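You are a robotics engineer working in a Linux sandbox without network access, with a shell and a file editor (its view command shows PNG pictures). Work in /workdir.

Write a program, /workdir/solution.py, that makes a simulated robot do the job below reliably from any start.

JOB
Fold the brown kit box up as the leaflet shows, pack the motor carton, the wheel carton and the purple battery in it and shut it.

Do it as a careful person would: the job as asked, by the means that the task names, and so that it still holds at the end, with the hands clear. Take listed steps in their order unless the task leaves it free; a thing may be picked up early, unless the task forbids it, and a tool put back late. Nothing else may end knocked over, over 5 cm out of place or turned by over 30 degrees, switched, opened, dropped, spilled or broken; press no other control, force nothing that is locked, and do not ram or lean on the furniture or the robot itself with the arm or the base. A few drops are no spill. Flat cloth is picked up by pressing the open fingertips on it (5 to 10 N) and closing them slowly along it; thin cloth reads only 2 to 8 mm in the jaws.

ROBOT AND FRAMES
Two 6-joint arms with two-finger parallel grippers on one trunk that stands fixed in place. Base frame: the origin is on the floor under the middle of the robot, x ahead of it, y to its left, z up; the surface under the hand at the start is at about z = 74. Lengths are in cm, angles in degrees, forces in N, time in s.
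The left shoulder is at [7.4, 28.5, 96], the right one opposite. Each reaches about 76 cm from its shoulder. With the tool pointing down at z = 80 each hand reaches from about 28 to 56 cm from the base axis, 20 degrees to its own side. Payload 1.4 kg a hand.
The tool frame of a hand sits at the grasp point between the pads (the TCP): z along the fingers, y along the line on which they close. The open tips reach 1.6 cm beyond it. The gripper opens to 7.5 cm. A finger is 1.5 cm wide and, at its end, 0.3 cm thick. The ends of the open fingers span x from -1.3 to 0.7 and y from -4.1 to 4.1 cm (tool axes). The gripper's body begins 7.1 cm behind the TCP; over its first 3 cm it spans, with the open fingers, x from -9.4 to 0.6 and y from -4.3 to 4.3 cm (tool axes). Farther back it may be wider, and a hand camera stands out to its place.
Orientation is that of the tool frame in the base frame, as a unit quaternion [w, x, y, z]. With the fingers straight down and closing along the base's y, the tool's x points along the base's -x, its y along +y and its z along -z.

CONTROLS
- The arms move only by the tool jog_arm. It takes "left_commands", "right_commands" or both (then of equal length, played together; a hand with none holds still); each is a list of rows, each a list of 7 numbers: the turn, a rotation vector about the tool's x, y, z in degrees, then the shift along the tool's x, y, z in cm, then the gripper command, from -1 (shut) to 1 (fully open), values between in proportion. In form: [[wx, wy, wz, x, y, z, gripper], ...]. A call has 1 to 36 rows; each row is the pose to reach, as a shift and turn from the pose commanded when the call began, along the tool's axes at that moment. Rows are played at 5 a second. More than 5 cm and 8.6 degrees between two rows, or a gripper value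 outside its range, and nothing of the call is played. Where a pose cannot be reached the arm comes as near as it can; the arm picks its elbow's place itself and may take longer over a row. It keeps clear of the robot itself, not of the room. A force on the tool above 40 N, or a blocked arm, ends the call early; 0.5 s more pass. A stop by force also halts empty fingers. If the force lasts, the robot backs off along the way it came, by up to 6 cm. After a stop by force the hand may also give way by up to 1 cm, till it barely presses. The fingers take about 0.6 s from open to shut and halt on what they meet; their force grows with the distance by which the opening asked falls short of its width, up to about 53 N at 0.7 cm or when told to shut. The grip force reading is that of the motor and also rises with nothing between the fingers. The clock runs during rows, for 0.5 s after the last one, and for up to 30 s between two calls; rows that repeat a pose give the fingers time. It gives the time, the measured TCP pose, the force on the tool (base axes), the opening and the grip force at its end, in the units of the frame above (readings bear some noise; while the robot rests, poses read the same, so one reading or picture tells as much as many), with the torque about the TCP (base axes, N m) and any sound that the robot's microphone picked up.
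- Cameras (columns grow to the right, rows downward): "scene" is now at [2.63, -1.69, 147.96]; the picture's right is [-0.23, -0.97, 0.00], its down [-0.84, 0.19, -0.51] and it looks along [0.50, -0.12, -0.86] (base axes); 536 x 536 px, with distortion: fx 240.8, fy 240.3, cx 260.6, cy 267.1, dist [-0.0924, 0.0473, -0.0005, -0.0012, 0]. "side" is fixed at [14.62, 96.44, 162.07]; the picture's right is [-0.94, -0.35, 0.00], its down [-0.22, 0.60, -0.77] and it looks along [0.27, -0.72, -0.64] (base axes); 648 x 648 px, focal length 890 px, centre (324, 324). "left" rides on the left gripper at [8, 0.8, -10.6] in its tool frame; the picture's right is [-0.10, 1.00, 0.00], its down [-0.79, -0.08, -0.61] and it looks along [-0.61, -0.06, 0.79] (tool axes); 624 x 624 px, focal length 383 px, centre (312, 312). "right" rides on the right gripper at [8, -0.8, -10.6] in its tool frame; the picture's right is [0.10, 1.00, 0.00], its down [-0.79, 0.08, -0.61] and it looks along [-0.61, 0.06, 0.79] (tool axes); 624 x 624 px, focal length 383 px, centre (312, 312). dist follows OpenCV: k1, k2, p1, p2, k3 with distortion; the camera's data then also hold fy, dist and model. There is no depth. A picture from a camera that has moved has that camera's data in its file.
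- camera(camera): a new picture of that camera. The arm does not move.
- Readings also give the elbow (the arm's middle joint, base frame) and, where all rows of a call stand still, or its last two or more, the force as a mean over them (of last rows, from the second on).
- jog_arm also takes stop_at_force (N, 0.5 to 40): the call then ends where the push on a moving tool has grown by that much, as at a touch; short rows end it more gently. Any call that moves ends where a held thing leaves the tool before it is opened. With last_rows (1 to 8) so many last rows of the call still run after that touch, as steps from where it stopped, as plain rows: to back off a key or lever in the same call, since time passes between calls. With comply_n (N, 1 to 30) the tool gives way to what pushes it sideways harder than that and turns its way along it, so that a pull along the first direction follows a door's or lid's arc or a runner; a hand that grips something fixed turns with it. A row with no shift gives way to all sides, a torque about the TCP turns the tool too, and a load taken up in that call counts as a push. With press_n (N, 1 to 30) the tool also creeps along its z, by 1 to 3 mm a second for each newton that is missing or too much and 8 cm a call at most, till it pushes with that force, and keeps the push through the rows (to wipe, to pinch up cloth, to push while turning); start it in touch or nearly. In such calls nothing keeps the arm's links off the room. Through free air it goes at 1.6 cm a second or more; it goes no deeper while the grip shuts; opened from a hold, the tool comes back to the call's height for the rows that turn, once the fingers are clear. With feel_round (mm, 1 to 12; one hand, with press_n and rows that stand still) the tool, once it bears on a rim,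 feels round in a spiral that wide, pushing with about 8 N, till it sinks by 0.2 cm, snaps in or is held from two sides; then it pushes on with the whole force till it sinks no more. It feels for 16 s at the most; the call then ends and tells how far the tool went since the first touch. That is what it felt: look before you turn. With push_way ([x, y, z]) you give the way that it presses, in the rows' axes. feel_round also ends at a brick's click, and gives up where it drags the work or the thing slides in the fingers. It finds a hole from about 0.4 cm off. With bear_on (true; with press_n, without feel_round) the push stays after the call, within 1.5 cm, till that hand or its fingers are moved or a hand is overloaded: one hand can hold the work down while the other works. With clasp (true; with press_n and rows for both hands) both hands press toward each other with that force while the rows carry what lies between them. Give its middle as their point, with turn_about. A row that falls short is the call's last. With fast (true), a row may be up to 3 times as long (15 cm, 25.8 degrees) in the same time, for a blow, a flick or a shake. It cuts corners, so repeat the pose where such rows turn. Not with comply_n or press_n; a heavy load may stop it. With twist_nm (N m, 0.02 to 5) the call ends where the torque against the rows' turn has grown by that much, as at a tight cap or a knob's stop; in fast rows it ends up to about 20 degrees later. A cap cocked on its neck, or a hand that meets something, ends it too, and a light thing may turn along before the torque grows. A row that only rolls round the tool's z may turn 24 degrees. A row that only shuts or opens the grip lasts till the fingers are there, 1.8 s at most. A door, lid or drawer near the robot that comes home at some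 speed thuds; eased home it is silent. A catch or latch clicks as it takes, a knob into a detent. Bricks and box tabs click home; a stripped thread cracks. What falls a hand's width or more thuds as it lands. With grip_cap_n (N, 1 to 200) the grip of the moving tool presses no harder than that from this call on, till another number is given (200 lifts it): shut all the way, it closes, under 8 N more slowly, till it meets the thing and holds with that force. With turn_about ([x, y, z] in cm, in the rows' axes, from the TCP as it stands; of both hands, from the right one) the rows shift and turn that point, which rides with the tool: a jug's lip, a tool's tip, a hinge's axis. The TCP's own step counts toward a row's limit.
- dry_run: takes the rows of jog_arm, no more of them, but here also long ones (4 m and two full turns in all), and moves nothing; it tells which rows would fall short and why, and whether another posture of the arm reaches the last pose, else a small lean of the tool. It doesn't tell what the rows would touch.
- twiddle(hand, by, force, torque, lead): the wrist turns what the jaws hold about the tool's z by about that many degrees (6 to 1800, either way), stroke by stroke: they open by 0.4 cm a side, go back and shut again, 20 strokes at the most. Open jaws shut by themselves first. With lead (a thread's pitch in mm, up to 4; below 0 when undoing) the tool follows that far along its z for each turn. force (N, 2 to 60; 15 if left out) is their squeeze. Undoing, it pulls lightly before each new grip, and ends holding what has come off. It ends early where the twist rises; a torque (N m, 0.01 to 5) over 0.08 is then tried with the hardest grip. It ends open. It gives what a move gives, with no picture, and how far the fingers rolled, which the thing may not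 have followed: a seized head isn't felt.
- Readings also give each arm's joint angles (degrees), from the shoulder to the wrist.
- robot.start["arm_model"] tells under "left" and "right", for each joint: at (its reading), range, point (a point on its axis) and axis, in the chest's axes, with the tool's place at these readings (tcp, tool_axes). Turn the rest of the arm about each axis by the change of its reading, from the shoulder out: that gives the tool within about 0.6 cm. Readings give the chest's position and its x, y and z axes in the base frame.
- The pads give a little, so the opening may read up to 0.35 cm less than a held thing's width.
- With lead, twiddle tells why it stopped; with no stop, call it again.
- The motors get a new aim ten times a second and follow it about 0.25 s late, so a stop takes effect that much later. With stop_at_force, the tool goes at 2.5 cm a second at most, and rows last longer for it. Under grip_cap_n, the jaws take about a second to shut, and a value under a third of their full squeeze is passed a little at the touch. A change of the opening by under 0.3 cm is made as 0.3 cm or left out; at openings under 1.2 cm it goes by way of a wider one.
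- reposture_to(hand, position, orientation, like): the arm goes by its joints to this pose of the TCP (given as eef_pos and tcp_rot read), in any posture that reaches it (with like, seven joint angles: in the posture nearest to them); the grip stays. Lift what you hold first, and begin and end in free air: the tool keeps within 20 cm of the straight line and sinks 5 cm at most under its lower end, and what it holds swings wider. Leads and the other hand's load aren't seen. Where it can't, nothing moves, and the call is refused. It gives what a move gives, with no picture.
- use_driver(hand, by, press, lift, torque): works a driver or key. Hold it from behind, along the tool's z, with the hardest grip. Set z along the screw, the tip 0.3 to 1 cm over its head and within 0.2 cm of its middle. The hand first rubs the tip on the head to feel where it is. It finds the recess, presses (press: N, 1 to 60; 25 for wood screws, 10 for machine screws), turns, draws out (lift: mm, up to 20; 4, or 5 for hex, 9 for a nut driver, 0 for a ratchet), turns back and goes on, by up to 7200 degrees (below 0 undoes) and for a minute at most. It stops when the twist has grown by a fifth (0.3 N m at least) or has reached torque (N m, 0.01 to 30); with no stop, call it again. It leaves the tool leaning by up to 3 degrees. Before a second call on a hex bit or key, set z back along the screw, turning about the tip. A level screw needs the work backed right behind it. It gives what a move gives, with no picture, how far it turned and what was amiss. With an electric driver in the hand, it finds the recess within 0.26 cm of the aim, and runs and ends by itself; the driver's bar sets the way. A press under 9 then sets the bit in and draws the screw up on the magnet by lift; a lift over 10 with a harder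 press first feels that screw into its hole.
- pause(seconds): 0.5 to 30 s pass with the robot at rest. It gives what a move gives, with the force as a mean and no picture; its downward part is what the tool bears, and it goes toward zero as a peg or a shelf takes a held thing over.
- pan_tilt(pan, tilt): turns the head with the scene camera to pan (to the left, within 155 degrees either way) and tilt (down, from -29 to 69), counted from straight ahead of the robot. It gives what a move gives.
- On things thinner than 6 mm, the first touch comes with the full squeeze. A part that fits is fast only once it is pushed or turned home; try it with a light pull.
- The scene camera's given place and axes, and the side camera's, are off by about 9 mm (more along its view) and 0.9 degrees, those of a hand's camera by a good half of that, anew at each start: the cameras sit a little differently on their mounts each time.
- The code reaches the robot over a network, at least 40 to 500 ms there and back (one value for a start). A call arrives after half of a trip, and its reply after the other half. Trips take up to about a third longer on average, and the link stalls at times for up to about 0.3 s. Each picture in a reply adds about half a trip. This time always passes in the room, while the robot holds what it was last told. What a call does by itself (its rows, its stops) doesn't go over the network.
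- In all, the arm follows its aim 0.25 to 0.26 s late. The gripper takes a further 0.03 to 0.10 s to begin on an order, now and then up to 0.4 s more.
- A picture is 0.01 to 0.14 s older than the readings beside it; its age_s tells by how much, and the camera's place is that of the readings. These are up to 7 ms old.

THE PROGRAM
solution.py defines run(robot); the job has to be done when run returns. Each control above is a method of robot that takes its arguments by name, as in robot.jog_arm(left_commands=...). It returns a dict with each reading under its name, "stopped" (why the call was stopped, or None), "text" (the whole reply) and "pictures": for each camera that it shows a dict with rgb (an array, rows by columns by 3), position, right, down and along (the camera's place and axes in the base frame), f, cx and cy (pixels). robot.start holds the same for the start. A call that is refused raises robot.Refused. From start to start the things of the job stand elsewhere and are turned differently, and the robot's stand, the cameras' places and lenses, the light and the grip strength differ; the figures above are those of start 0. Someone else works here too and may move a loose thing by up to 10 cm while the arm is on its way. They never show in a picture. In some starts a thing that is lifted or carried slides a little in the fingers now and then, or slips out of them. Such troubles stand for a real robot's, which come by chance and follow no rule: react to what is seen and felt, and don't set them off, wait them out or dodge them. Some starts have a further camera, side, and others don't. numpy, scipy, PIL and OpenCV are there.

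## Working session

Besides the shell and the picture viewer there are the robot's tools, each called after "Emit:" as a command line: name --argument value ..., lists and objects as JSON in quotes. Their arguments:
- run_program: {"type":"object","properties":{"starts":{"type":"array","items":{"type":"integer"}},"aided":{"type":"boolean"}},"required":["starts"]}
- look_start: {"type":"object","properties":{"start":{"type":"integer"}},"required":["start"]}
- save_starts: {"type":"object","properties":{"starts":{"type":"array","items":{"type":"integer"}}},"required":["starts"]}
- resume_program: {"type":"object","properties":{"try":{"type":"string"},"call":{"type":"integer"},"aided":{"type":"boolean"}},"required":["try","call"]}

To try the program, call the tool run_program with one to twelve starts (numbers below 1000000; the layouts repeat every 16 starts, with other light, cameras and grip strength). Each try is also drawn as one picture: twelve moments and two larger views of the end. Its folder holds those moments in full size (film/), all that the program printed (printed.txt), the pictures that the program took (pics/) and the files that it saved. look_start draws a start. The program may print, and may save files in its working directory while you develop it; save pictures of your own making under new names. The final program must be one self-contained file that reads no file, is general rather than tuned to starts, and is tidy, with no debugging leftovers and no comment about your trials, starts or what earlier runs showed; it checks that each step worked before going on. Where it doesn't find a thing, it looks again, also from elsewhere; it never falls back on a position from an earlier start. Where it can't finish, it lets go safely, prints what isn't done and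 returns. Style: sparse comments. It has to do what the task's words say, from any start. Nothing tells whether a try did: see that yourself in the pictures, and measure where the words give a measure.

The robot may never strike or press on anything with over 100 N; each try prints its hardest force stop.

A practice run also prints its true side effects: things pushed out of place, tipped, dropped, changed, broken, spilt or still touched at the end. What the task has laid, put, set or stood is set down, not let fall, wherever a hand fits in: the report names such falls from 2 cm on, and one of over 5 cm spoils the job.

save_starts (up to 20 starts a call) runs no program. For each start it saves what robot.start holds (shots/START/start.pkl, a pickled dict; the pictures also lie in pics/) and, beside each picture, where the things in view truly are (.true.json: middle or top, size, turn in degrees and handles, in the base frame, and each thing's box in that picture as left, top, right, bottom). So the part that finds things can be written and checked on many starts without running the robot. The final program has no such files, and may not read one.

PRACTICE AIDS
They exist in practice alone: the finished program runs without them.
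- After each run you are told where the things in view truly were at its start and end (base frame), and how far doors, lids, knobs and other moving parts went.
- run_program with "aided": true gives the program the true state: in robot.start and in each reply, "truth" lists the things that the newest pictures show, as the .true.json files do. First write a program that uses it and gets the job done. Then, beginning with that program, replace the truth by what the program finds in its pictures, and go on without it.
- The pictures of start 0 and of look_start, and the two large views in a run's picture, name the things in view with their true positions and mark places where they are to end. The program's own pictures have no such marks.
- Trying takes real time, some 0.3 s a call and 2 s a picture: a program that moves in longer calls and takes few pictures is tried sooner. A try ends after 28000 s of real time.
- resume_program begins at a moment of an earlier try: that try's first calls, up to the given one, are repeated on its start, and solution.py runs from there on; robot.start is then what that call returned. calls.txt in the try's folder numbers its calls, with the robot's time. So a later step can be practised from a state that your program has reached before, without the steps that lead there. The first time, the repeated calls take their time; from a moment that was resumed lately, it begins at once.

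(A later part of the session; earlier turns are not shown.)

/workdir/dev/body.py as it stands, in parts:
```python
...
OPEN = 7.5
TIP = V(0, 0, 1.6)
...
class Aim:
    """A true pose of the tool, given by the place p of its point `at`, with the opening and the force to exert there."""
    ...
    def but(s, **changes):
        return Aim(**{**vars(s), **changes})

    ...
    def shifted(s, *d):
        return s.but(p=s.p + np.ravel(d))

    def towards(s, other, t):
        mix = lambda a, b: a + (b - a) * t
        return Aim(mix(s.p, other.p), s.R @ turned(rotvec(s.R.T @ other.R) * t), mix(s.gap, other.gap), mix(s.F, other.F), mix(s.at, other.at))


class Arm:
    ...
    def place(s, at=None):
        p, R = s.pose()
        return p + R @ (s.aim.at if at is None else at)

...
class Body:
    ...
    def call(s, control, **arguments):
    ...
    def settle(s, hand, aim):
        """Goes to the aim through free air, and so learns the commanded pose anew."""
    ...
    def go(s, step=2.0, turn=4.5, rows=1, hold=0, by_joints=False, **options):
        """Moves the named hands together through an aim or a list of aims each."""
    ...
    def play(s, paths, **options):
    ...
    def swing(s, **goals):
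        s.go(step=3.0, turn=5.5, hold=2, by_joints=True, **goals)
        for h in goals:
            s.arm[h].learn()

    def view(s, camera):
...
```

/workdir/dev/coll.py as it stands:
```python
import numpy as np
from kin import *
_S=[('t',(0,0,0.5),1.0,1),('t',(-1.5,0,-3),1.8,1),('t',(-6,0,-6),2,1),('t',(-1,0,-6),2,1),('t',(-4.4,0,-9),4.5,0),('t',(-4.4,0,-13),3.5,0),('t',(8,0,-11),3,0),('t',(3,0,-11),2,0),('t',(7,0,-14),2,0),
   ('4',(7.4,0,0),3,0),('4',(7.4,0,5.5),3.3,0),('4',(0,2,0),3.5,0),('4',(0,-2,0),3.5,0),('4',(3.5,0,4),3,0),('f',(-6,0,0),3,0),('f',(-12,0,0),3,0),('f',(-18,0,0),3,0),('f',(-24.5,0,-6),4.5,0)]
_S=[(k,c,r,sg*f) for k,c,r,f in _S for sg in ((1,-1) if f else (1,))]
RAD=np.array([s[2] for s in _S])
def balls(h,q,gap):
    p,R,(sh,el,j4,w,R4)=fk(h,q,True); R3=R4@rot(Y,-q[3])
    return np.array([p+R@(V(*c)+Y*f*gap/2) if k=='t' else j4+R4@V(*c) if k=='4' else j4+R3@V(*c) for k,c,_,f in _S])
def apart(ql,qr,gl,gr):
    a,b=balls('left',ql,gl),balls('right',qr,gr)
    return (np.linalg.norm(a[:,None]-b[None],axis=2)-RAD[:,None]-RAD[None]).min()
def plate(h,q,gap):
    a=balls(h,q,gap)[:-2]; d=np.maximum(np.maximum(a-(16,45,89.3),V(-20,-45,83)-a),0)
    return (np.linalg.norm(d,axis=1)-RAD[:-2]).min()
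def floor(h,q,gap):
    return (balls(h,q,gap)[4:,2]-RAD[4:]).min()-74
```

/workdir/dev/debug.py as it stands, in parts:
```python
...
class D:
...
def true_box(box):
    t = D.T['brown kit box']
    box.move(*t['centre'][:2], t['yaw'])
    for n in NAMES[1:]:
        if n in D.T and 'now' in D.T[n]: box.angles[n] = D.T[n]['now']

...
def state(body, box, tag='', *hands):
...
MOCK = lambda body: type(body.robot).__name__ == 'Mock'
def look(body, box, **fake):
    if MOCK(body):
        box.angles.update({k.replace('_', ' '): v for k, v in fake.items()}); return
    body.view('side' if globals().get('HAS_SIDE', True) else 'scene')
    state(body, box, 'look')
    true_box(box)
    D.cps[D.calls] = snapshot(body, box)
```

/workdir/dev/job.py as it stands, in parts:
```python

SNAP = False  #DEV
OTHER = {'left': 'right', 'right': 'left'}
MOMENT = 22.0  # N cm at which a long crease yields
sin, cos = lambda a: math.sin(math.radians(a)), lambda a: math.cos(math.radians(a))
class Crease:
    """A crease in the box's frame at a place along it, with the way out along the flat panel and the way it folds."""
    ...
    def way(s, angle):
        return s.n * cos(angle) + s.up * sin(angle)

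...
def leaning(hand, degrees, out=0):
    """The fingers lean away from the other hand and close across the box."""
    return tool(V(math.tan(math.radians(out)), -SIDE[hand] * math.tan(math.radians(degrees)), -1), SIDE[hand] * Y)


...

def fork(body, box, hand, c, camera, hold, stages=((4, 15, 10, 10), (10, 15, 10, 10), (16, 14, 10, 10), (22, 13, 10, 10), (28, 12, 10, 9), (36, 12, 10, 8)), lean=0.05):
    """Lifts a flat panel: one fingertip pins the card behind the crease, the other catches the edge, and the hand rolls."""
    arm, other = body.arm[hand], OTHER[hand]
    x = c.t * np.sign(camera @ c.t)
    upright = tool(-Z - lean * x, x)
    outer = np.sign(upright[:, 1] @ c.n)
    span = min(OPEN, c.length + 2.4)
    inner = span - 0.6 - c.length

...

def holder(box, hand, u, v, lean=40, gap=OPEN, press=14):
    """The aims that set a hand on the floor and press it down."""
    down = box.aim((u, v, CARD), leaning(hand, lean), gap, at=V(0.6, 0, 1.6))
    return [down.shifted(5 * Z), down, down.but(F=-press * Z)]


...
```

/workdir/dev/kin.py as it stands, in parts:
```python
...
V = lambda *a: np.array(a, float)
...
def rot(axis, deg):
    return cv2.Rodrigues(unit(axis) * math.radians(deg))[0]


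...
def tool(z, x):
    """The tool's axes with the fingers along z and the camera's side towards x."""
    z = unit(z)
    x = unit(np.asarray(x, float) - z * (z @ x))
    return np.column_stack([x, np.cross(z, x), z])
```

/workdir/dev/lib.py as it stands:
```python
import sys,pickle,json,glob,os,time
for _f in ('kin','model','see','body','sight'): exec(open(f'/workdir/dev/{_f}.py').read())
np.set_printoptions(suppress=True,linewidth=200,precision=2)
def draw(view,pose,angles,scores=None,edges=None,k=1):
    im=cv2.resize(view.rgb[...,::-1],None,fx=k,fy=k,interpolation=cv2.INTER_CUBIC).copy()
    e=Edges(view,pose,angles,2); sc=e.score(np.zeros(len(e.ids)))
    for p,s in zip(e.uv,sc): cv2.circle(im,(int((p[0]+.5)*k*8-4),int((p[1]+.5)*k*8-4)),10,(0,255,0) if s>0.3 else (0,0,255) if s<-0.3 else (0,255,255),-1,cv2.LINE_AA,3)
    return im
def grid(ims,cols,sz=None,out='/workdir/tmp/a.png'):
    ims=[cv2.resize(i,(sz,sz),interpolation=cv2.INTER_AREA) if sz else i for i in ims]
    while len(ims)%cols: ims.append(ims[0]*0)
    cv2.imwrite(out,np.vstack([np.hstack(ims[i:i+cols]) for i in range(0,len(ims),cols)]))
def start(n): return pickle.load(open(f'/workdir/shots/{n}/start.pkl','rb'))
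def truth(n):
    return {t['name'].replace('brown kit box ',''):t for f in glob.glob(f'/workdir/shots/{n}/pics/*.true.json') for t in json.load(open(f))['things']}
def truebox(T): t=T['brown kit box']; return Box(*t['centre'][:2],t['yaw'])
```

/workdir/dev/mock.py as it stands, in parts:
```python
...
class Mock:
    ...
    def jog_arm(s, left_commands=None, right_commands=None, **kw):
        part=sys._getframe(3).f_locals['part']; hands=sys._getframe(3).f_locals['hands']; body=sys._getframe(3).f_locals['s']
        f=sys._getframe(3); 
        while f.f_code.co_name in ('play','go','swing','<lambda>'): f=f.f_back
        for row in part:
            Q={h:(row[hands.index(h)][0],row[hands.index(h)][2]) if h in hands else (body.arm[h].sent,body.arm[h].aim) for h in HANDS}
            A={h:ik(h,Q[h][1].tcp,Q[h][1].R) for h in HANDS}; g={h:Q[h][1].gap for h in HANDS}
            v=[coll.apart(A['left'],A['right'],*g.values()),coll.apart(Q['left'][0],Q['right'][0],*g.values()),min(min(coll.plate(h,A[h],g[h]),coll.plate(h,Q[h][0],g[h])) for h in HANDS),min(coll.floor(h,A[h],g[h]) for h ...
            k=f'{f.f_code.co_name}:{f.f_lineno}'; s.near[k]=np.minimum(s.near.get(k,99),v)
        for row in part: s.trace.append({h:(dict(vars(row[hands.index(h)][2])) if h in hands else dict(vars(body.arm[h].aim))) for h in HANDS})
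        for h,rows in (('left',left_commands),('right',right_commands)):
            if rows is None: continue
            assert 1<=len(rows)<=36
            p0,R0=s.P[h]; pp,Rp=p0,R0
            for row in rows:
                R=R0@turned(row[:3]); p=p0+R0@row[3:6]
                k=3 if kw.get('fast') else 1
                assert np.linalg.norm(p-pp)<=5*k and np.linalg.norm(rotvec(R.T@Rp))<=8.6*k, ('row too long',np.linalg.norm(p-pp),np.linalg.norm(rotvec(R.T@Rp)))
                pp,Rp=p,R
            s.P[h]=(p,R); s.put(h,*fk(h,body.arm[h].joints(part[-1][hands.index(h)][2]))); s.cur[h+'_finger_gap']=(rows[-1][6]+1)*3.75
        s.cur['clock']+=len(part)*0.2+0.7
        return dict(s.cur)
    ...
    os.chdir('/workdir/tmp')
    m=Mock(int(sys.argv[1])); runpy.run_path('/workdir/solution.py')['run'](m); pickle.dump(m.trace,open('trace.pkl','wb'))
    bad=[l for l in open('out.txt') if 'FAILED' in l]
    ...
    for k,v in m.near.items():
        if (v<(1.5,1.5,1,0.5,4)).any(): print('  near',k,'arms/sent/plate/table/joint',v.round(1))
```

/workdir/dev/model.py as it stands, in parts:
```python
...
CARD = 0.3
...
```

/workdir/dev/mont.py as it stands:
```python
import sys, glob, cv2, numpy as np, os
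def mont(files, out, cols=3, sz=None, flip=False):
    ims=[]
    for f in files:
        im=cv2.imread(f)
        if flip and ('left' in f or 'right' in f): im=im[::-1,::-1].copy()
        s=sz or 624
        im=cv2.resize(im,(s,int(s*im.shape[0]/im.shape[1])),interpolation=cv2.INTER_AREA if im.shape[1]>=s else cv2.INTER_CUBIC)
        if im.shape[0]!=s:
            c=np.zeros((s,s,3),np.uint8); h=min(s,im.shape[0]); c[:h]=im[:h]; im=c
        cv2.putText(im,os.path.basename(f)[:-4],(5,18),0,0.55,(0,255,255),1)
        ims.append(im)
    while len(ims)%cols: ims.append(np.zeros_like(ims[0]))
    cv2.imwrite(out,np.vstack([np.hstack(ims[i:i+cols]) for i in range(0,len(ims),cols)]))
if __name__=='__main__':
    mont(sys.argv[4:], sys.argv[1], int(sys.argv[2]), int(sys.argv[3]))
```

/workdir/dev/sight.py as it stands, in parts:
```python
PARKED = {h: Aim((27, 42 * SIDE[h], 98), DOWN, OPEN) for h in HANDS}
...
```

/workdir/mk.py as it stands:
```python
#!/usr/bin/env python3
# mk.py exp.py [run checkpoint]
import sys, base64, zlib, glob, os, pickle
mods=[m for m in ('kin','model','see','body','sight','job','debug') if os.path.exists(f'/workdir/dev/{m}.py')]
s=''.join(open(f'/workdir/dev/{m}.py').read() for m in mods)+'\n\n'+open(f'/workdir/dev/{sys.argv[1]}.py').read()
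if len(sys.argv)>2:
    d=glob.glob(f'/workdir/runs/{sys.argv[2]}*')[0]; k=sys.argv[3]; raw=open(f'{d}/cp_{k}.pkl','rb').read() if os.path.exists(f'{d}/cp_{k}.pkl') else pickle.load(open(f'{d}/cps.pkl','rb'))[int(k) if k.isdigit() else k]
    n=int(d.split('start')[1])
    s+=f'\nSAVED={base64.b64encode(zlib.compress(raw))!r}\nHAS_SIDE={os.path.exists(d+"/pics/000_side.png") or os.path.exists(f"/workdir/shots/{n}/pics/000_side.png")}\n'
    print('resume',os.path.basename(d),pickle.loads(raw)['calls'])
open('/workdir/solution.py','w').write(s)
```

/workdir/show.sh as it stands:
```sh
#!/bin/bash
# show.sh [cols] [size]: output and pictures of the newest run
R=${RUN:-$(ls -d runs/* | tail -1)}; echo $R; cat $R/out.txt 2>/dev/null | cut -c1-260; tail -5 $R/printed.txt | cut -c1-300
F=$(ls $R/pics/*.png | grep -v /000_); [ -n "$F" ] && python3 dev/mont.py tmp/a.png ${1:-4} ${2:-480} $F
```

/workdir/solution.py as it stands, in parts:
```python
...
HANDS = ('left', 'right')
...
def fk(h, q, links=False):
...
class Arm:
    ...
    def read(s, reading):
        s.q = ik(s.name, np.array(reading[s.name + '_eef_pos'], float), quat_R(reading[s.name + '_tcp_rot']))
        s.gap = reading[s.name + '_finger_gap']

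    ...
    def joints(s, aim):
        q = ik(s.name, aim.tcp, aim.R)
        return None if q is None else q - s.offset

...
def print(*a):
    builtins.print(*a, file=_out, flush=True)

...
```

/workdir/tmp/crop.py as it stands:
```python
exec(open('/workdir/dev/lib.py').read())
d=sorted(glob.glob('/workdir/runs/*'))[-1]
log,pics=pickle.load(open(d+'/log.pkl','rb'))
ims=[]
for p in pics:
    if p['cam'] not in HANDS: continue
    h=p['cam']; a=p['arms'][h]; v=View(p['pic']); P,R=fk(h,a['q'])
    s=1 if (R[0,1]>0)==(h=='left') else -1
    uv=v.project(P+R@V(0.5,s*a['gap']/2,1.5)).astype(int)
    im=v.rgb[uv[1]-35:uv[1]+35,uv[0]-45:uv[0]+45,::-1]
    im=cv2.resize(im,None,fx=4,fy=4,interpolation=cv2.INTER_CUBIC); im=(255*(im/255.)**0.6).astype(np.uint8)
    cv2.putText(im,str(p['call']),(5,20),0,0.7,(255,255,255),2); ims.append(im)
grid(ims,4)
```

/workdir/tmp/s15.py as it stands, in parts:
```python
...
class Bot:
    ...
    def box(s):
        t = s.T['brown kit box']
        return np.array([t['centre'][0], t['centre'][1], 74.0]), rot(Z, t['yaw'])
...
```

```bash
cd /workdir; ./show.sh 3 520; python3 tmp/crop.py
```

```text
runs/055_start11
   fork right side 5.7 4/4.7/9/8,13 7/4.7/8/8,12 10/4.7/7/8,11 15/4.7/7/8,10 18/4.7/6/8,10 22/4.4/8/8,11 26/4.4/7/8,10
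   !! 55 the left forearm leant on something, up to 15 N
   !! 55 stopped in row 2 (right hand): the force on the tool passed its limit at 40 N (the readings are from after the stop) (forearm on the other arm); the commanded pose is now the measured one
right side stopped in row 2 (right hand): the force on the tool passed its limit at 40 N (the readings are from after the stop) (forearm on the other arm); the commanded pose is now the measured one
FAILED reposture_to was refused: it found no way there; nothing moved ['exp:915', 'settle:476', '_logged:811']
[55 125s] at failure: box -0.1 0.1 0.1 y0 t0 | RS 7 | l 9.5,1.8,0.4 e 0.0,0.0,0.0 F -8,3,12 g 0.0/41 | r -6.5,-1.4,0.6 e 0.0,0.0,0.0 F -0,0,-0 g 4.0/0
```

View /workdir/tmp/a.png

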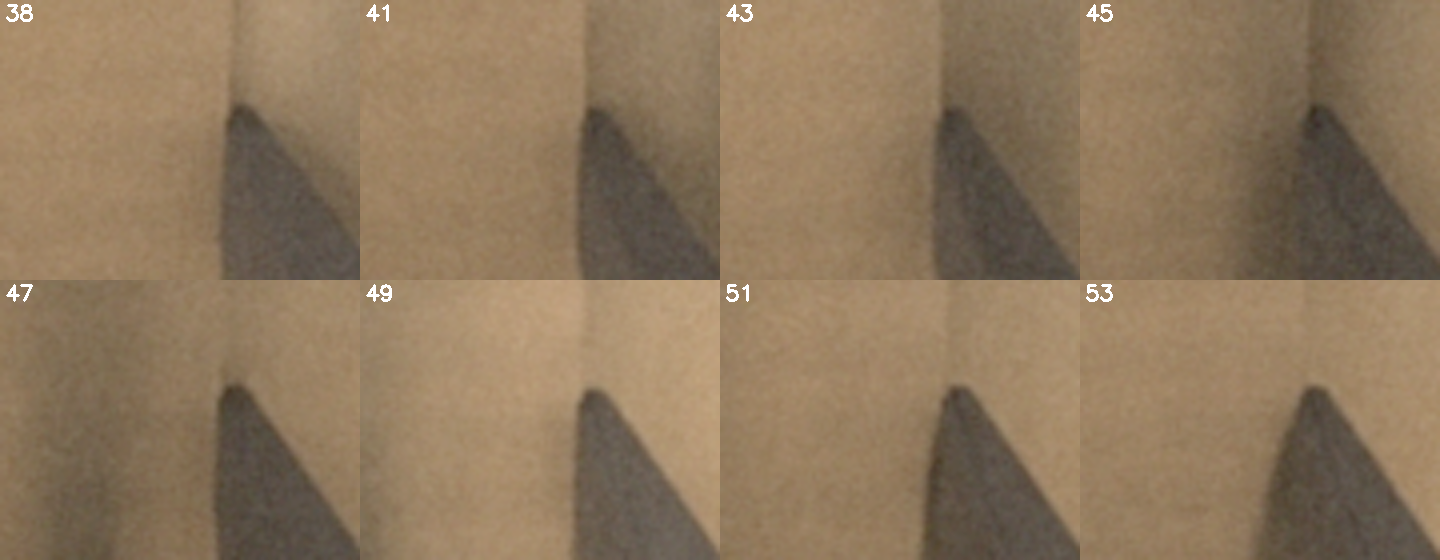

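```bash
cd /workdir; ls runs/055_start11 runs/055_start11/* | head -30 | tr '\n' ' '; sed -n 36,40p runs/054_start11/calls.txt | cut -c1-900
```

```text
runs/055_start11/calls.txt runs/055_start11/cps.pkl runs/055_start11/film.png runs/055_start11/log.pkl runs/055_start11/out.txt runs/055_start11/printed.txt runs/055_start11/solution.py  runs/055_start11: calls.txt cps.pkl film film.png log.pkl out.txt pics printed.txt solution.py  runs/055_start11/film: 00_99s.png 01_99s.png 02_109s.png 03_109s.png 04_109s.png 05_116s.png 06_116s.png 07_124s.png 08_124s.png 09_124s.png 36 108.6 s jog_arm
37 110.1 s jog_arm
38 112.3 s jog_arm
39 113.2 s reposture_to
40 114.0 s reposture_to
```

```bash
cd /workdir; python3 - <<'E'
s=open('dev/mock.py').read()
s=s.replace("        for row in part: s.trace","""        off=np.max([abs(r[0]-body.arm[h].joints(r[2])) for row in part for h,r in zip(hands,row)],0); s.near[k][5]=min(s.near[k][5],-off.max())
        if os.environ.get('OFF') and off.max()>9: print(sys._getframe(1).f_globals['D'].calls+1,k,off.round(0),np.max([np.linalg.norm(fk(h,r[0])[0]-fk(h,body.arm[h].joints(r[2]))[0]) for row in part for h,r in zip(hands,row)]).round(1))
        for row in part: s.trace""").replace("for h in HANDS)]\n            k=","for h in HANDS),0]\n            k=").replace("(1.5,1.5,1,0.5,4)","(2,2,1,0.5,4,-12)").replace("arms/sent/plate/table/joint","arms/sent/plate/table/joint/bend").replace("runpy.run_path('/workdir/solution.py')","runpy.run_path(os.environ.get('SOL','/workdir/solution.py'))")
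s=s.replace("(rows[-1][6]+1)*3.75","(rows[-1][6]+1)*3.75 or (6.0 if kw.get('grip_cap_n',200)<30 else 0)")
open('dev/mock.py','w').write(s)
E
for r in 049 051 052 054; do echo $r; grep '!!' runs/${r}_start11/out.txt | cut -c1-50; OFF=1 SOL=/workdir/runs/${r}_start11/solution.py python3 dev/mock.py 11 | grep -v near | awk '{printf "%s | ", $0} END {print ""}' | sed 's/\. / /g; s/  */ /g' | cut -c1-1200; done
```

```text
049
   !! 42 stopped in row 4 (left hand): the arm was
39 fork:740 [0 7 6 9 8 4.] 13.6 | 40 fork:740 [ 0 7 6 12 9 4.] 14.9 | 42 fork:747 [ 0 6 5 11 8 4.] 13.5 | 48 fork:740 [ 0 6 1 10 4 3.] 4.3 | 49 fork:740 [ 0 6 1 14 2 4.] 6.1 | 50 fork:740 [ 0 6 1 18 1 4.] 7.8 | 52 fork:747 [ 0 5 1 16 1 4.] 7.1 | 55 raise_side:778 [1 6 3 9 6 2.] 9.9 | mock ok 90 | 
051
   !! 48 stopped in row 2 (right hand): the arm wa
36 raise_side:775 [ 0 8 4 10 5 1.] 13.5 | 37 raise_side:778 [ 2 8 4 14 9 4.] 12.8 | 38 raise_side:778 [ 1 7 3 14 9 3.] 11.0 | 39 raise_side:778 [ 1 7 4 12 9 3.] 11.4 | 40 raise_side:778 [ 1 7 4 10 8 2.] 11.8 | 43 raise_side:785 [ 0 8 4 10 6 1.] 13.5 | 46 raise_side:778 [ 3 8 5 12 8 4.] 13.8 | 47 raise_side:778 [ 3 8 5 12 8 4.] 13.8 | 48 raise_side:778 [ 3 7 5 11 7 3.] 13.4 | 49 raise_side:778 [ 2 7 5 10 6 3.] 12.6 | mock ok 40 | 
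052
   !! 72 stopped in row 4 (left hand): the arm was
43 fork:738 [0 4 4 9 6 3.] 10.1 | 52 fork:738 [ 0 5 1 11 1 3.] 5.1 | 53 fork:738 [ 0 5 0 13 2 3.] 5.9 | 54 fork:738 [ 0 4 0 14 2 4.] 6.7 | 56 fork:746 [ 0 2 1 12 1 3.] 5.5 | 74 fork:738 [ 0 5 5 11 4 3.] 11.3 | 75 fork:738 [ 0 4 4 13 3 3.] 11.4 | 76 fork:738 [ 0 5 4 14 3 3.] 12.4 | 78 fork:746 [ 0 3 3 12 2 3.] 9.7 | 85 fork:738 [ 0 4 0 12 5 3.] 5.0 | 86 fork:738 [ 0 4 0 13 4 3.] 6.1 | 87 fork:738 [ 0 4 1 15 3 4.] 6.9 | 89 fork:746 [ 0 3 1 12 2 3.] 5.9 | 97 fork:738 [ 1 8 2 10 2 3.] 7.1 | mock ok 124 | 
054
   !! 38 stopped in row 5 (left hand): the arm was
38 push:731 [ 1 7 4 13 8 2.] 12.3 | 39 push:731 [ 1 6 6 14 8 3.] 13.3 | 40 push:731 [ 1 6 6 16 8 3.] 14.7 | 41 push:731 [ 1 6 6 18 8 4.] 15.5 | 42 push:731 [ 1 6 6 19 8 4.] 16.0 | 43 push:731 [ 1 7 6 19 7 3.] 15.8 | 44 push:731 [ 1 7 5 18 7 3.] 15.2 | 46 fork:749 [ 1 7 4 15 6 2.] 12.7 | 52 push:731 [ 3 7 5 9 10 3.] 11.7 | 53 push:731 [ 3 7 5 9 11 4.] 11.7 | 54 push:731 [ 3 7 5 9 11 4.] 11.7 | 55 push:731 [ 3 7 5 10 11 4.] 11.6 | 56 push:731 [ 2 7 4 11 10 4.] 11.3 | mock ok 47 | 
```

```bash
cd /workdir; python3 - <<'E'
s=open('dev/job.py').read()
i,j=s.index('def fork'),s.index('def holder')
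s=s[:i]+'''def fork(body, box, hand, c, camera, press=22, inward=4, top=36):
    """Lifts a flat panel: one fingertip pins the card behind the crease, the other catches the edge, and the hand rolls."""
    arm = body.arm[hand]
    x = c.t * np.sign(camera @ c.t)
    upright = tool(-Z - 0.05 * x, x)
    outer = np.sign(upright[:, 1] @ c.n)
    span = min(OPEN, c.length + 3.0)
    inner = span - 0.6 - c.length

    def aim(roll, span, gap, down=0, share=0, inward=0, up=0):
        p = c.o - c.n * inner + c.way(roll) * share * span + Z * (CARD / 2 + up)
        return box.aim(p, rot(c.t, roll) @ upright, gap, -Z * down - c.n * inward, V(0.3, outer * span * (share - 0.5), 1.6))
    body.swing(**{hand: aim(-4, span, span, up=3)})
    body.go(**{hand: [aim(-4, span, span, up=1), aim(-4, span, span), aim(-4, span, span, 16, 0.25)]}, step=0.7, hold=1, grip_cap_n=7)
    if SNAP: body.view(hand)  #DEV
    body.go(**{hand: aim(-4, span - 0.6, 0, 18, 0.15)}, hold=3, grip_cap_n=7)
    caught = arm.gap
    log = [f'{caught:.1f}']  #DEV
    path, steps = [], max(int((caught - c.length + 0.5) / 0.32), 1)
    for roll in np.arange(-4, top + 1, 2.0):
        gap = caught - 0.32 * int(np.interp(roll, (-2, 28), (1, steps)))
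        span = max(gap + 0.45, c.length)
        inner = max(span * cos(roll) - math.sqrt(max(c.length ** 2 - (span * sin(roll)) ** 2, 0)), 0)
        path.append(aim(roll, span, gap, np.interp(roll, (16, 36), (press, 15)), inward=inward))
    path.insert(0, arm.aim.towards(path[0], 0.5).but(gap=path[0].gap))
    for part in (path[:6], path[6:10], path[10:14], path[14:]):
        body.play({hand: part}, grip_cap_n=24)
        log.append(f"{D.T[c.name]['now'] + (D.T['inner wall']['now'] if c.name == 'wall top' else 0):.0f}/{part[-1].gap:.1f}>{arm.gap:.1f}/{D.last[hand + '_gripper_force']:.0f}")  #DEV
    print('   fork', c.name, *log)  #DEV
    body.call('pause', seconds=2)
    body.go(**{hand: [aim(roll, span + 1, span + 1, 5, up=0.3), aim(roll, OPEN, OPEN, up=1), aim(roll / 2, OPEN, OPEN, up=4.5)]}, hold=1, grip_cap_n=200)


'''+s[j:]
open('dev/job.py','w').write(s)
E
cat > dev/e34.py <<'E'
SNAP = True
def exp(body, box):
    true_box(box)
    for hand, name, at, L, cam in (('left', 'right side', 2, 4.8, Y), ('left', 'left side', 2, 4.8, Y), ('left', 'lid flap', 0, 3.95, -X), ('left', 'right lid wing', 23, 3.95, Y), ('left', 'left lid wing', 23, 3.95, Y),
                                         ('right', 'wall top', 0, 5.15, -X)):
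        if hand == 'right': body.swing(left=PARKED['left'])
        try:
            fork(body, box, hand, Crease(box, name, at, L), cam)
        except Trouble as e:
            print(name, e)
            if not MOCK(body): body.settle(hand, Aim(body.arm[hand].place() + 5 * Z, body.arm[hand].aim.R))
        look(body, box)
E
./mk.py e34 049 34; python3 dev/mock.py 11
```

```text
resume 049_start11 34
mock ok 112
  near fork:744 arms/sent/plate/table/joint/bend [ 31.2  31.3   5.3   4.6   9.9 -16.4]
  near fork:748 arms/sent/plate/table/joint/bend [ 38.1  36.9   5.8   4.7  12.3 -14.2]
```

Emit:
resume_program --try "049_start11" --call 34 --aided true

```text
start 11: the program ran to its end; ended at 216 s after 63 calls; force stops 1, the hardest at 40 N; side effects: none; picture: runs/056_start11/film.png
truly, at the start (base frame, cm): brown kit box middle [38.7, 5.2, 74.1], turned 9.0 degrees; motor carton middle [48.6, -21.8, 75.9], turned -85.0 degrees; brown kit box inside top [38.7, 5.4, 74.3], turned 9.0 degrees; wheel carton middle [41.2, -22.2, 75.6], turned -85.0 degrees; purple battery middle [33.7, -22.6, 75.2], turned -90.0 degrees; blue parts tray middle [41.2, -22.2, 74.6], turned -87.0 degrees; brown kit box inner wall middle [41.3, -11.1, 74.1], turned to 0.0 degrees (shut 90.0, open 0.0); brown kit box left side middle [27.3, 3.4, 74.1], turned to 0.0 degrees (shut 90.0, open 0.0); brown kit box left front ear middle [29.0, -7.7, 74.1], turned to -0.0 degrees (shut 90.0, open 0.0); brown kit box wall top middle [40.9, -8.4, 74.1], turned to -0.0 degrees (shut 90.0, open 0.0); brown kit box front wall middle [40.4, -5.7, 74.1], turned to -0.0 degrees (shut 90.0, open 0.0); brown kit box left back ear middle [25.6, 14.3, 74.1], turned to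 0.0 degrees (shut 90.0, open 0.0); brown kit box back wall middle [37.0, 16.2, 74.1], turned to -0.0 degrees (shut 90.0, open 0.0); brown kit box right front ear middle [51.9, -4.1, 74.1], turned to -0.0 degrees (shut 90.0, open 0.0); brown kit box left lid wing middle [24.9, 25.3, 74.1], turned to 0.0 degrees (shut 90.0, open 0.0); brown kit box right side middle [50.1, 7.0, 74.1], turned to 0.0 degrees (shut 90.0, open 0.0)
truly, at the end (base frame, cm): brown kit box middle [39.7, 10.5, 74.2], turned 3.0 degrees; motor carton middle [48.6, -21.8, 75.9], turned -85.0 degrees; brown kit box inside top [39.6, 10.6, 74.3], turned 3.0 degrees; wheel carton middle [41.2, -22.2, 75.6], turned -85.0 degrees; purple battery middle [33.7, -22.6, 75.2], turned -90.0 degrees; brown kit box front wall middle [40.2, -0.6, 74.2], turned to -0.1 degrees (shut 90.0, open 0.0); brown kit box wall top middle [40.3, -3.3, 74.2], turned to 0.8 degrees (shut 90.0, open 0.0); brown kit box inner wall middle [40.4, -6.0, 74.2], turned to -0.3 degrees (shut 90.0, open 0.0); brown kit box right front ear middle [51.7, -0.2, 74.2], turned to 0.2 degrees (shut 90.0, open 0.0); brown kit box left front ear middle [28.6, -1.3, 74.2], turned to -0.0 degrees (shut 90.0, open 0.0); brown kit box right side middle [51.2, 11.0, 74.2], turned to 1.7 degrees (shut 90.0, open 0.0); brown kit box left side middle [28.1, 9.9, 74.2], turned to 2.0 degrees (shut 90.0, open 0.0); blue parts tray middle [41.2, -22.2, 74.6], turned -87.0 degrees; brown kit box back wall middle [39.1, 21.5, 74.2], turned to -0.0 degrees (shut 90.0, open 0.0); brown kit box right back ear middle [50.7, 22.0, 74.2], turned to 0.1 degrees (shut 90.0, open 0.0); brown kit box left back ear middle [27.6, 20.9, 74.2], turned to 0.2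 degrees (shut 90.0, open 0.0)
truly, parts that move: brown kit box inner wall turns from 90 (shut) to 0 (open) degrees: 0 at the start, -0.3 to 0 on the way, -0.3 at the end; brown kit box left side turns from 90 (shut) to 0 (open) degrees: 0 at the start, 0 to 16.8 on the way, 2 at the end; brown kit box left front ear turns from 90 (shut) to 0 (open) degrees: -0 at the start, -0 to -0 on the way, -0 at the end; brown kit box wall top turns from 90 (shut) to 0 (open) degrees: -0 at the start, -0 to 0.8 on the way, 0.8 at the end; brown kit box front wall turns from 90 (shut) to 0 (open) degrees: -0 at the start, -0.1 to 0.6 on the way, -0.1 at the end; brown kit box left back ear turns from 90 (shut) to 0 (open) degrees: 0 at the start, 0 to 0.2 on the way, 0.2 at the end; brown kit box back wall turns from 90 (shut) to 0 (open) degrees: -0 at the start, -0.2 to 0.2 on the way, -0 at the end; brown kit box right front ear turns from 90 (shut) to 0 (open) degrees: -0 at the start, -0 to 0.2 on the way, 0.2 at the end
```

```bash
cd /workdir; ./show.sh 3 520
```

```text
runs/056_start11
   fork right side 5.9 8/5.6>5.6/4 17/5.3>5.4/9 2/5.0>4.9/0 2/4.3>4.3/0
[45 121s] look: box 0.1 -0.0 0.1 y0 t0 | RS 2
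   !! 52 stopped in row 3 (left hand): the force on the tool passed its limit at 40 N (the readings are from after the stop); the commanded pose is now the measured one
left side stopped in row 3 (left hand): the force on the tool passed its limit at 40 N (the readings are from after the stop); the commanded pose is now the measured one
[54 134s] look: box 0.3 -0.0 0.1 y0 t0 | LS 2 FW 1 RS 2
   fork lid flap 6.4 10/5.7>5.9/6 0/5.1>5.0/0 0/4.5>4.6/0 0/3.5>3.4/0
[65 155s] look: box 0.0 0.0 0.2 y0 t0 | RS 2 LS 2
   fork right lid wing 5.3 2/5.0>4.9/0 2/4.6>4.5/0 2/4.3>4.2/0 2/3.7>3.6/0
[76 177s] look: box 0.1 -0.0 0.2 y0 t0 | RLW 2 RS 2 LS 2
   fork left lid wing 5.8 10/5.1>5.5/17 20/4.8>5.1/16 3/4.2>4.1/0 3/3.5>3.7/0
[87 197s] look: box -0.0 -0.1 0.2 y0 t0 | LLW 3 RLW 1 LS 2 RS 2
wall top the right hand cannot reach [40.3 -3.  74.3]
[97 216s] look: box 0.1 0.4 0.2 y0 t0 | WT 1 RS 2 LS 2
```

```bash
cd /workdir; cat >> dev/job.py <<'E'


def start_side(body, box, side, end='back', push=9, top=34, ear=28, along=3.0):
    """Starts a side wall's crease by pushing on the edge of an ear: as the ear gives, the push gains a lever."""
    s, way = (1 if side == 'right' else -1), (1 if end == 'back' else -1)
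    hand = 'left' if s > 0 else 'right'
    other, gap = OTHER[hand], 5.0
    c = Crease(box, side + ' side', 8.3 * way, 4.55)
    R = rot(c.t, -4) @ leaning(hand, 32, 0 if s > 0 else 5)
    pad = V(0.6, np.sign(R[:, 1] @ c.n) * gap / 2, 1.6)

    def aim(a, e, N, T):
        return box.aim(c.at(a) + along * (way * Y * cos(e) + c.way(a + 90) * sin(e)), R, gap, c.way(a + 90) * T - c.way(a) * N, pad)
    hold = holder(box, other, -5.5 * s, (8.3 + along) * way - s, gap=4.0, press=18)
    out = box.R @ c.n
    begin = aim(0, 0, 0, 0)
    body.swing(**{hand: begin.shifted(out + 5 * Z), other: hold[0]})
    body.go(**{hand: [begin.shifted(0.7 * out + Z), aim(0, 0, 0, -2).shifted(0.7 * out), aim(0, 0, 2, -2)], other: hold[1:]}, step=1)
    for part in ([aim(0, 0, 0.7 * push, -1.5)], [aim(3, 7, 0.8 * push, 1)], [aim(7, 14, push, 1.7)], [aim(13, ear, push, 1.7)], [aim(23, ear, push, 1.7)], [aim(top, ear, push, 1.7)]):
        body.go(**{hand: part, other: [hold[2].but(F=hold[2].F - a.F * (0.5, 0.5, 0)) for a in part]}, step=0.4)
        state(body, box, 'start', hand)  #DEV
    body.call('pause', seconds=2)
    end = aim(top * 0.7, ear * 0.7, 0, 0)
    body.go(**{hand: [end, end.shifted(2 * out), end.shifted(2 * out + 3 * Z)], other: [hold[2], hold[1], hold[0]]}, step=1.2)
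E
cat > dev/e34.py <<'E'
def exp(body, box):
    true_box(box)
    for side in ('right', 'left'):
        try:
            start_side(body, box, side)
        except Trouble as e:
            print(side, e)
            if not MOCK(body):
                for h in HANDS: body.settle(h, Aim(body.arm[h].place() + 5 * Z, body.arm[h].aim.R))
        look(body, box)
E
./mk.py e34 049 34; python3 dev/mock.py 11
```

```text
resume 049_start11 34
mock ok 37
  near start_side:806 arms/sent/plate/table/joint/bend [  7.3  -0.3   5.    2.2  30.9 -13.8]
  near start_side:810 arms/sent/plate/table/joint/bend [  7.4   0.9   3.    2.2  30.6 -10.3]
```

Emit:
resume_program --try "049_start11" --call 34 --aided true

```text
start 11: the program ran to its end; ended at 140 s after 22 calls; force stops 0; side effects: none; picture: runs/057_start11/film.png
truly, at the start (base frame, cm): brown kit box middle [38.7, 5.2, 74.1], turned 9.0 degrees; motor carton middle [48.6, -21.8, 75.9], turned -85.0 degrees; brown kit box inside top [38.7, 5.4, 74.3], turned 9.0 degrees; wheel carton middle [41.2, -22.2, 75.6], turned -85.0 degrees; purple battery middle [33.7, -22.6, 75.2], turned -90.0 degrees; blue parts tray middle [41.2, -22.2, 74.6], turned -87.0 degrees; brown kit box inner wall middle [41.3, -11.1, 74.1], turned to 0.0 degrees (shut 90.0, open 0.0); brown kit box left side middle [27.3, 3.4, 74.1], turned to 0.0 degrees (shut 90.0, open 0.0); brown kit box left front ear middle [29.0, -7.7, 74.1], turned to -0.0 degrees (shut 90.0, open 0.0); brown kit box wall top middle [40.9, -8.4, 74.1], turned to -0.0 degrees (shut 90.0, open 0.0); brown kit box front wall middle [40.4, -5.7, 74.1], turned to -0.0 degrees (shut 90.0, open 0.0); brown kit box left back ear middle [25.6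, 14.3, 74.1], turned to 0.0 degrees (shut 90.0, open 0.0); brown kit box back wall middle [37.0, 16.2, 74.1], turned to -0.0 degrees (shut 90.0, open 0.0); brown kit box right front ear middle [51.9, -4.1, 74.1], turned to -0.0 degrees (shut 90.0, open 0.0); brown kit box left lid wing middle [24.9, 25.3, 74.1], turned to 0.0 degrees (shut 90.0, open 0.0); brown kit box right side middle [50.1, 7.0, 74.1], turned to 0.0 degrees (shut 90.0, open 0.0)
truly, at the end (base frame, cm): brown kit box middle [39.5, 10.0, 74.2], turned 4.0 degrees; motor carton middle [48.6, -21.8, 75.9], turned -85.0 degrees; brown kit box inside top [39.5, 10.2, 74.3], turned 4.0 degrees; wheel carton middle [41.2, -22.2, 75.6], turned -85.0 degrees; brown kit box left back ear middle [27.2, 20.1, 74.5], turned to 7.6 degrees (shut 90.0, open 0.0); brown kit box right back ear middle [50.1, 21.8, 75.0], turned to 12.9 degrees (shut 90.0, open 0.0); brown kit box back wall middle [38.7, 21.1, 74.2], turned to -0.0 degrees (shut 90.0, open 0.0); brown kit box right lid wing middle [48.4, 32.7, 74.2], turned to 0.4 degrees (shut 90.0, open 0.0); brown kit box left side middle [28.0, 9.1, 74.2], turned to 0.7 degrees (shut 90.0, open 0.0); brown kit box lid middle [37.9, 31.6, 74.1], turned to 0.0 degrees (shut 90.0, open 0.0); brown kit box left lid wing middle [27.3, 31.1, 74.2], turned to 0.3 degrees (shut 90.0, open 0.0); brown kit box right side middle [51.1, 10.9, 74.4], turned to 5.9 degrees (shut 90.0, open 0.0); brown kit box lid flap middle [37.1, 41.7, 74.2], turned to 0.4 degrees (shut 90.0, open 0.0); brown kit box left front ear middle [28.9, -2.1, 74.2], turned to 0.0 degrees (shut 90.0, open 0.0); box leaflet middle [69.7, 18.1, 87.3], turned -85.0 degrees; brown kit box front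 wall middle [40.4, -1.0, 74.2], turned to 0.0 degrees (shut 90.0, open 0.0)
truly, parts that move: brown kit box inner wall turns from 90 (shut) to 0 (open) degrees: 0 at the start, 0 to 0 on the way, 0 at the end; brown kit box left side turns from 90 (shut) to 0 (open) degrees: 0 at the start, 0 to 8.7 on the way, 0.7 at the end; brown kit box left front ear turns from 90 (shut) to 0 (open) degrees: -0 at the start, -0 to -0 on the way, 0 at the end; brown kit box wall top turns from 90 (shut) to 0 (open) degrees: -0 at the start, -0 to -0 on the way, -0 at the end; brown kit box front wall turns from 90 (shut) to 0 (open) degrees: -0 at the start, -0 to -0 on the way, 0 at the end; brown kit box left back ear turns from 90 (shut) to 0 (open) degrees: 0 at the start, 0 to 22.6 on the way, 7.6 at the end; brown kit box back wall turns from 90 (shut) to 0 (open) degrees: -0 at the start, -0.1 to 0.1 on the way, -0 at the end; brown kit box right front ear turns from 90 (shut) to 0 (open) degrees: -0 at the start, -0 to -0 on the way, -0 at the end
```

```bash
cd /workdir; ./show.sh 3 520
```

```text
runs/057_start11
[37 109s] start: box 0.0 0.0 0.1 y0 t0 |  | l 13.0,11.5,-0.2 e -0.7,0.2,-0.2 F -6,-1,-2 g 5.1/2
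[38 110s] start: box 0.0 0.0 0.1 y0 t0 |  | l 12.9,11.5,-0.1 e -0.8,0.2,-0.7 F -7,-0,1 g 5.1/3
[39 111s] start: box 0.0 0.0 0.1 y0 t0 | RBE 8 RS 4 | l 12.8,11.4,0.6 e -0.7,0.2,-0.7 F -9,-1,1 g 5.1/5
[40 112s] start: box 0.0 0.0 0.1 y0 t0 | RBE 22 RS 9 | l 12.6,11.2,1.7 e -0.7,0.3,-0.7 F -9,-1,-0 g 5.1/4
[41 114s] start: box 0.0 0.0 0.1 y0 t0 | RBE 29 RS 13 | l 12.4,11.1,2.3 e -0.4,0.2,-0.7 F -9,-1,-2 g 5.1/4
[42 115s] start: box 0.0 0.0 0.2 y0 t0 | RBE 32 RS 19 | l 12.1,11.1,2.8 e -0.1,0.1,-0.9 F -9,-0,-3 g 5.1/5
[45 121s] look: box 0.0 0.1 0.1 y0 t0 | RBE 13 RS 6
[48 128s] start: box 0.0 0.0 0.2 y0 t0 | RBE 13 RS 6 | r -13.4,10.7,0.2 e 0.3,-0.6,0.2 F 6,2,-4 g 5.0/3
[49 128s] start: box 0.0 0.0 0.2 y0 t0 | RBE 13 RS 6 | r -13.2,10.8,0.4 e 0.5,-0.5,-0.2 F 7,1,-1 g 5.0/3
[50 130s] start: box 0.0 0.0 0.2 y0 t0 | LBE 1 RBE 13 RS 6 | r -13.1,10.7,0.5 e 0.5,-0.5,-0.8 F 8,0,1 g 5.1/4
[51 131s] start: box 0.0 0.0 0.2 y0 t0 | LBE 11 RBE 13 LS 6 RS 6 | r -13.0,10.7,1.3 e 0.3,-0.3,-1.1 F 8,-1,3 g 5.1/4
[52 132s] start: box 0.1 -0.1 0.2 y0 t0 | LBE 13 RBE 13 LS 6 RS 6 | r -13.0,10.5,1.4 e -0.1,-0.4,-1.7 F 8,-3,5 g 5.1/4
[53 133s] start: box 0.4 -0.2 0.2 y1 t0 | LBE 21 RBE 13 LS 9 RS 6 | r -12.8,10.0,1.8 e -0.6,-1.0,-1.9 F 9,-3,4 g 5.1/4
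[56 140s] look: box 0.4 -0.3 0.2 y1 t0 | LBE 8 RBE 13 LS 1 RS 6
```

```bash
cd /workdir; python3 - <<'E'
s=open('dev/job.py').read()
i=s.index('def fork')
s=s[:i].replace("SNAP = False  #DEV\n","")+'''def holder(box, hand, u, v, lean=40, gap=4.0, press=18):
    """The aims that set a hand on the card and press it down."""
    down = box.aim((u, v, CARD), leaning(hand, lean), gap, at=V(0.6, 0, 1.6))
    return [down.shifted(5 * Z), down, down.but(F=-press * Z)]


def push(body, hand, aims, hold, **options):
    """One hand goes through the aims while the other holds the card against it."""
    aims = aims if isinstance(aims, list) else [aims]
    body.go(**{hand: aims, OTHER[hand]: [hold[2].but(F=hold[2].F - a.F * (0.6, 0.6, 0)) for a in aims]}, **options)


def start_side(body, box, side, along=3.0):
    """Starts a side wall's crease by pushing on the edge of its back ear: as the ear gives, the push gains a lever."""
    s = 1 if side == 'right' else -1
    hand = 'left' if s > 0 else 'right'
    arm, other, gap = body.arm[hand], OTHER[hand], 5.0
    c = Crease(box, side + ' side', 8.33, 4.55)
    R = rot(c.t, -4) @ leaning(hand, 32, 0 if s > 0 else 5)
    pad = V(0.6, np.sign(R[:, 1] @ c.n) * gap / 2, 1.6)

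    def aim(wall, ear, inward, across):
        return box.aim(c.at(wall) + along * (Y * cos(ear) + c.way(wall + 90) * sin(ear)), R, gap, c.way(wall + 90) * across - c.way(wall) * inward, pad)
    hold = holder(box, other, -5.5 * s, 8.33 + along - s)
    out = box.R @ c.n
    body.swing(**{hand: aim(0, 0, 0, 0).shifted(out + 5 * Z), other: hold[0]})
    body.go(**{hand: [aim(0, 0, 0, 0).shifted(0.7 * out + Z), aim(0, 0, 0, -2).shifted(0.7 * out), aim(0, 0, 2, -2)], other: hold[1:]}, step=1)
    push(body, hand, [aim(0, 0, 7, -1.5), aim(3, 7, 9, 1)], hold, step=0.4)
    lag = 0
    for wall, ear in ((7, 14), (11, 24), (16, 30), (23, 31), (30, 32), (32, 32)):
        goal = aim(wall, ear, 9.5, 1.7)
        lag += np.clip(arm.aim.p[2] - lag - arm.place()[2] - 0.2, -0.5, 0.8)
        push(body, hand, goal.shifted(lag * Z), hold, step=0.4)
        state(body, box, f'start {lag:.1f}', hand)  #DEV
    body.call('pause', seconds=2)
    end = aim(20, 20, 0, 0)
    body.go(**{hand: [end, end.shifted(2 * out), end.shifted(2 * out + 3 * Z)], other: hold[::-1]}, step=1.2)


def raise_side(body, box, side, top=135):
    s, name = 1 if side == 'right' else -1, side + ' side'
    hand = 'left' if s > 0 else 'right'
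    other, gap = OTHER[hand], 6.0
    c = Crease(box, name, s, 4.8)
    R = rot(c.t, -4) @ leaning(hand, 32, 0 if s > 0 else 8)
    pad = V(0.6, np.sign(R[:, 1] @ c.n) * gap / 2, 1.6)
    first = box.angles[name]
    depth = min(c.at(first)[2], 1.3)

    def aim(a):
        if a > 90:
            return box.aim(c.at(a, 3.5), R, gap, c.way(a + 90) * MOMENT / 3.5, pad)
        slope = min(np.interp(a - first, (0, 12), (-5, 14)), 90 - a)
        return box.aim(c.at(a) - Z * np.interp(a, (40, 90), (depth, 1.3)), R, gap, c.way(180 - slope) * min(MOMENT / 4.8 / sin(min(a + 10, 90)), 8), pad)
    hold = holder(box, other, -5.5 * s, -s)
    out = box.R @ c.n
    begin = aim(first).but(F=-2 * Z * (first < 14))
    body.swing(**{hand: begin.shifted(out + 5 * Z).but(F=np.zeros(3)), other: hold[0]})
    body.go(**{hand: [begin.shifted(0.7 * out + Z).but(F=np.zeros(3)), begin.shifted(0.7 * out), begin], other: hold[1:]}, step=1)
    for part in (first + V(0, 4, 8), first + V(12, 16, 20), np.linspace(first + 26, 60, 4), V(70, 80, 90), V(100, 110), V(120, top)):
        push(body, hand, [aim(a) for a in part], hold, step=0.7)
        state(body, box, 'sweep', hand)  #DEV
    body.call('pause', seconds=3)
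    state(body, box, 'held', hand)  #DEV
    back = [aim(a).but(F=np.zeros(3)) for a in (115, 91)]
    body.go(**{hand: back + [back[1].shifted(2.5 * out), back[1].shifted(2.5 * out + 4 * Z)], other: [hold[2]] + hold[::-1]}, step=1.2)
'''
open('dev/job.py','w').write(s)
E
cat >> dev/debug.py <<'E'

def attempt(body, box, f, *a, **k):
    try:
        f(body, box, *a, **k)
    except Trouble as e:
        print(f.__name__, a, e)
        if not MOCK(body):
            for h in HANDS: body.settle(h, Aim(body.arm[h].place(TIP) + 5 * Z, body.arm[h].aim.R))
E
cat > dev/e34.py <<'E'
def exp(body, box):
    true_box(box)
    for side in ('right', 'left'):
        attempt(body, box, start_side, side); look(body, box, **{side + '_side': 10})
    for side in ('right', 'left'):
        attempt(body, box, raise_side, side); look(body, box, **{side + '_side': 75})
E
./mk.py e34 049 34; python3 dev/mock.py 11
```

```text
resume 049_start11 34
mock ok 77
  near push:726 arms/sent/plate/table/joint/bend [  1.4  -0.9   5.    2.2  30.9 -14.5]
  near start_side:753 arms/sent/plate/table/joint/bend [  7.5   0.4   2.8   2.2  30.6 -10.3]
  near raise_side:782 arms/sent/plate/table/joint/bend [ 1.8  1.2  6.5  2.2 40.2 -9. ]
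```

Emit:
resume_program --try "049_start11" --call 34 --aided true

```text
start 11: the program ran to its end; ended at 146 s after 29 calls; force stops 0; side effects: kit box is still touched; picture: runs/058_start11/film.png
truly, at the start (base frame, cm): brown kit box middle [38.7, 5.2, 74.1], turned 9.0 degrees; motor carton middle [48.6, -21.8, 75.9], turned -85.0 degrees; brown kit box inside top [38.7, 5.4, 74.3], turned 9.0 degrees; wheel carton middle [41.2, -22.2, 75.6], turned -85.0 degrees; purple battery middle [33.7, -22.6, 75.2], turned -90.0 degrees; blue parts tray middle [41.2, -22.2, 74.6], turned -87.0 degrees; brown kit box inner wall middle [41.3, -11.1, 74.1], turned to 0.0 degrees (shut 90.0, open 0.0); brown kit box left side middle [27.3, 3.4, 74.1], turned to 0.0 degrees (shut 90.0, open 0.0); brown kit box left front ear middle [29.0, -7.7, 74.1], turned to -0.0 degrees (shut 90.0, open 0.0); brown kit box wall top middle [40.9, -8.4, 74.1], turned to -0.0 degrees (shut 90.0, open 0.0); brown kit box front wall middle [40.4, -5.7, 74.1], turned to -0.0 degrees (shut 90.0, open 0.0); brown kit box left back ear middle [25.6, 14.3, 74.1], turned to 0.0 degrees (shut 90.0, open 0.0); brown kit box back wall middle [37.0, 16.2, 74.1], turned to -0.0 degrees (shut 90.0, open 0.0); brown kit box right front ear middle [51.9, -4.1, 74.1], turned to -0.0 degrees (shut 90.0, open 0.0); brown kit box left lid wing middle [24.9, 25.3, 74.1], turned to 0.0 degrees (shut 90.0, open 0.0); brown kit box right side middle [50.1, 7.0, 74.1], turned to 0.0 degrees (shut 90.0, open 0.0)
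truly, at the end (base frame, cm): brown kit box middle [39.2, 10.3, 74.1], turned 3.0 degrees; brown kit box inside top [39.2, 10.5, 74.3], turned 3.0 degrees; purple battery middle [33.7, -22.6, 75.2], turned -90.0 degrees; brown kit box left side middle [27.6, 9.7, 74.2], turned to 0.1 degrees (shut 90.0, open 0.0); brown kit box right side middle [50.1, 10.9, 75.8], turned to 43.8 degrees (shut 90.0, open 0.0); brown kit box front wall middle [39.7, -0.7, 74.2], turned to 0.0 degrees (shut 90.0, open 0.0); brown kit box left front ear middle [28.2, -1.5, 74.2], turned to 0.0 degrees (shut 90.0, open 0.0); brown kit box right back ear middle [48.9, 21.7, 76.4], turned to 17.3 degrees (shut 90.0, open 0.0); brown kit box wall top middle [39.9, -3.5, 74.2], turned to 0.0 degrees (shut 90.0, open 0.0); brown kit box back wall middle [38.6, 21.4, 74.2], turned to 0.1 degrees (shut 90.0, open 0.0); brown kit box left back ear middle [27.1, 20.8, 74.2], turned to 0.8 degrees (shut 90.0, open 0.0); brown kit box inner wall middle [40.0, -6.2, 74.2], turned to 0.0 degrees (shut 90.0, open 0.0); brown kit box right front ear middle [50.6, -0.4, 75.8], turned to 0.1 degrees (shut 90.0, open 0.0); brown kit box right lid wing middle [48.6, 32.8, 74.2], turned to 0.4 degrees (shut 90.0, open 0.0); brown kit box lid middle [38.1, 31.9, 74.2], turned to -0.1 degrees (shut 90.0, open 0.0); box leaflet middle [69.7, 18.1, 87.3], turned -85.0 degrees
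truly, parts that move: brown kit box inner wall turns from 90 (shut) to 0 (open) degrees: 0 at the start, 0 to 0 on the way, 0 at the end; brown kit box left side turns from 90 (shut) to 0 (open) degrees: 0 at the start, 0 to 0.1 on the way, 0.1 at the end; brown kit box left front ear turns from 90 (shut) to 0 (open) degrees: -0 at the start, -0 to -0 on the way, 0 at the end; brown kit box wall top turns from 90 (shut) to 0 (open) degrees: -0 at the start, -0 to -0 on the way, 0 at the end; brown kit box front wall turns from 90 (shut) to 0 (open) degrees: -0 at the start, -0 to -0 on the way, 0 at the end; brown kit box left back ear turns from 90 (shut) to 0 (open) degrees: 0 at the start, 0 to 1.4 on the way, 0.8 at the end; brown kit box back wall turns from 90 (shut) to 0 (open) degrees: -0 at the start, -0 to 1.1 on the way, 0.1 at the end; brown kit box right front ear turns from 90 (shut) to 0 (open) degrees: -0 at the start, -0 to 0.1 on the way, 0.1 at the end
```

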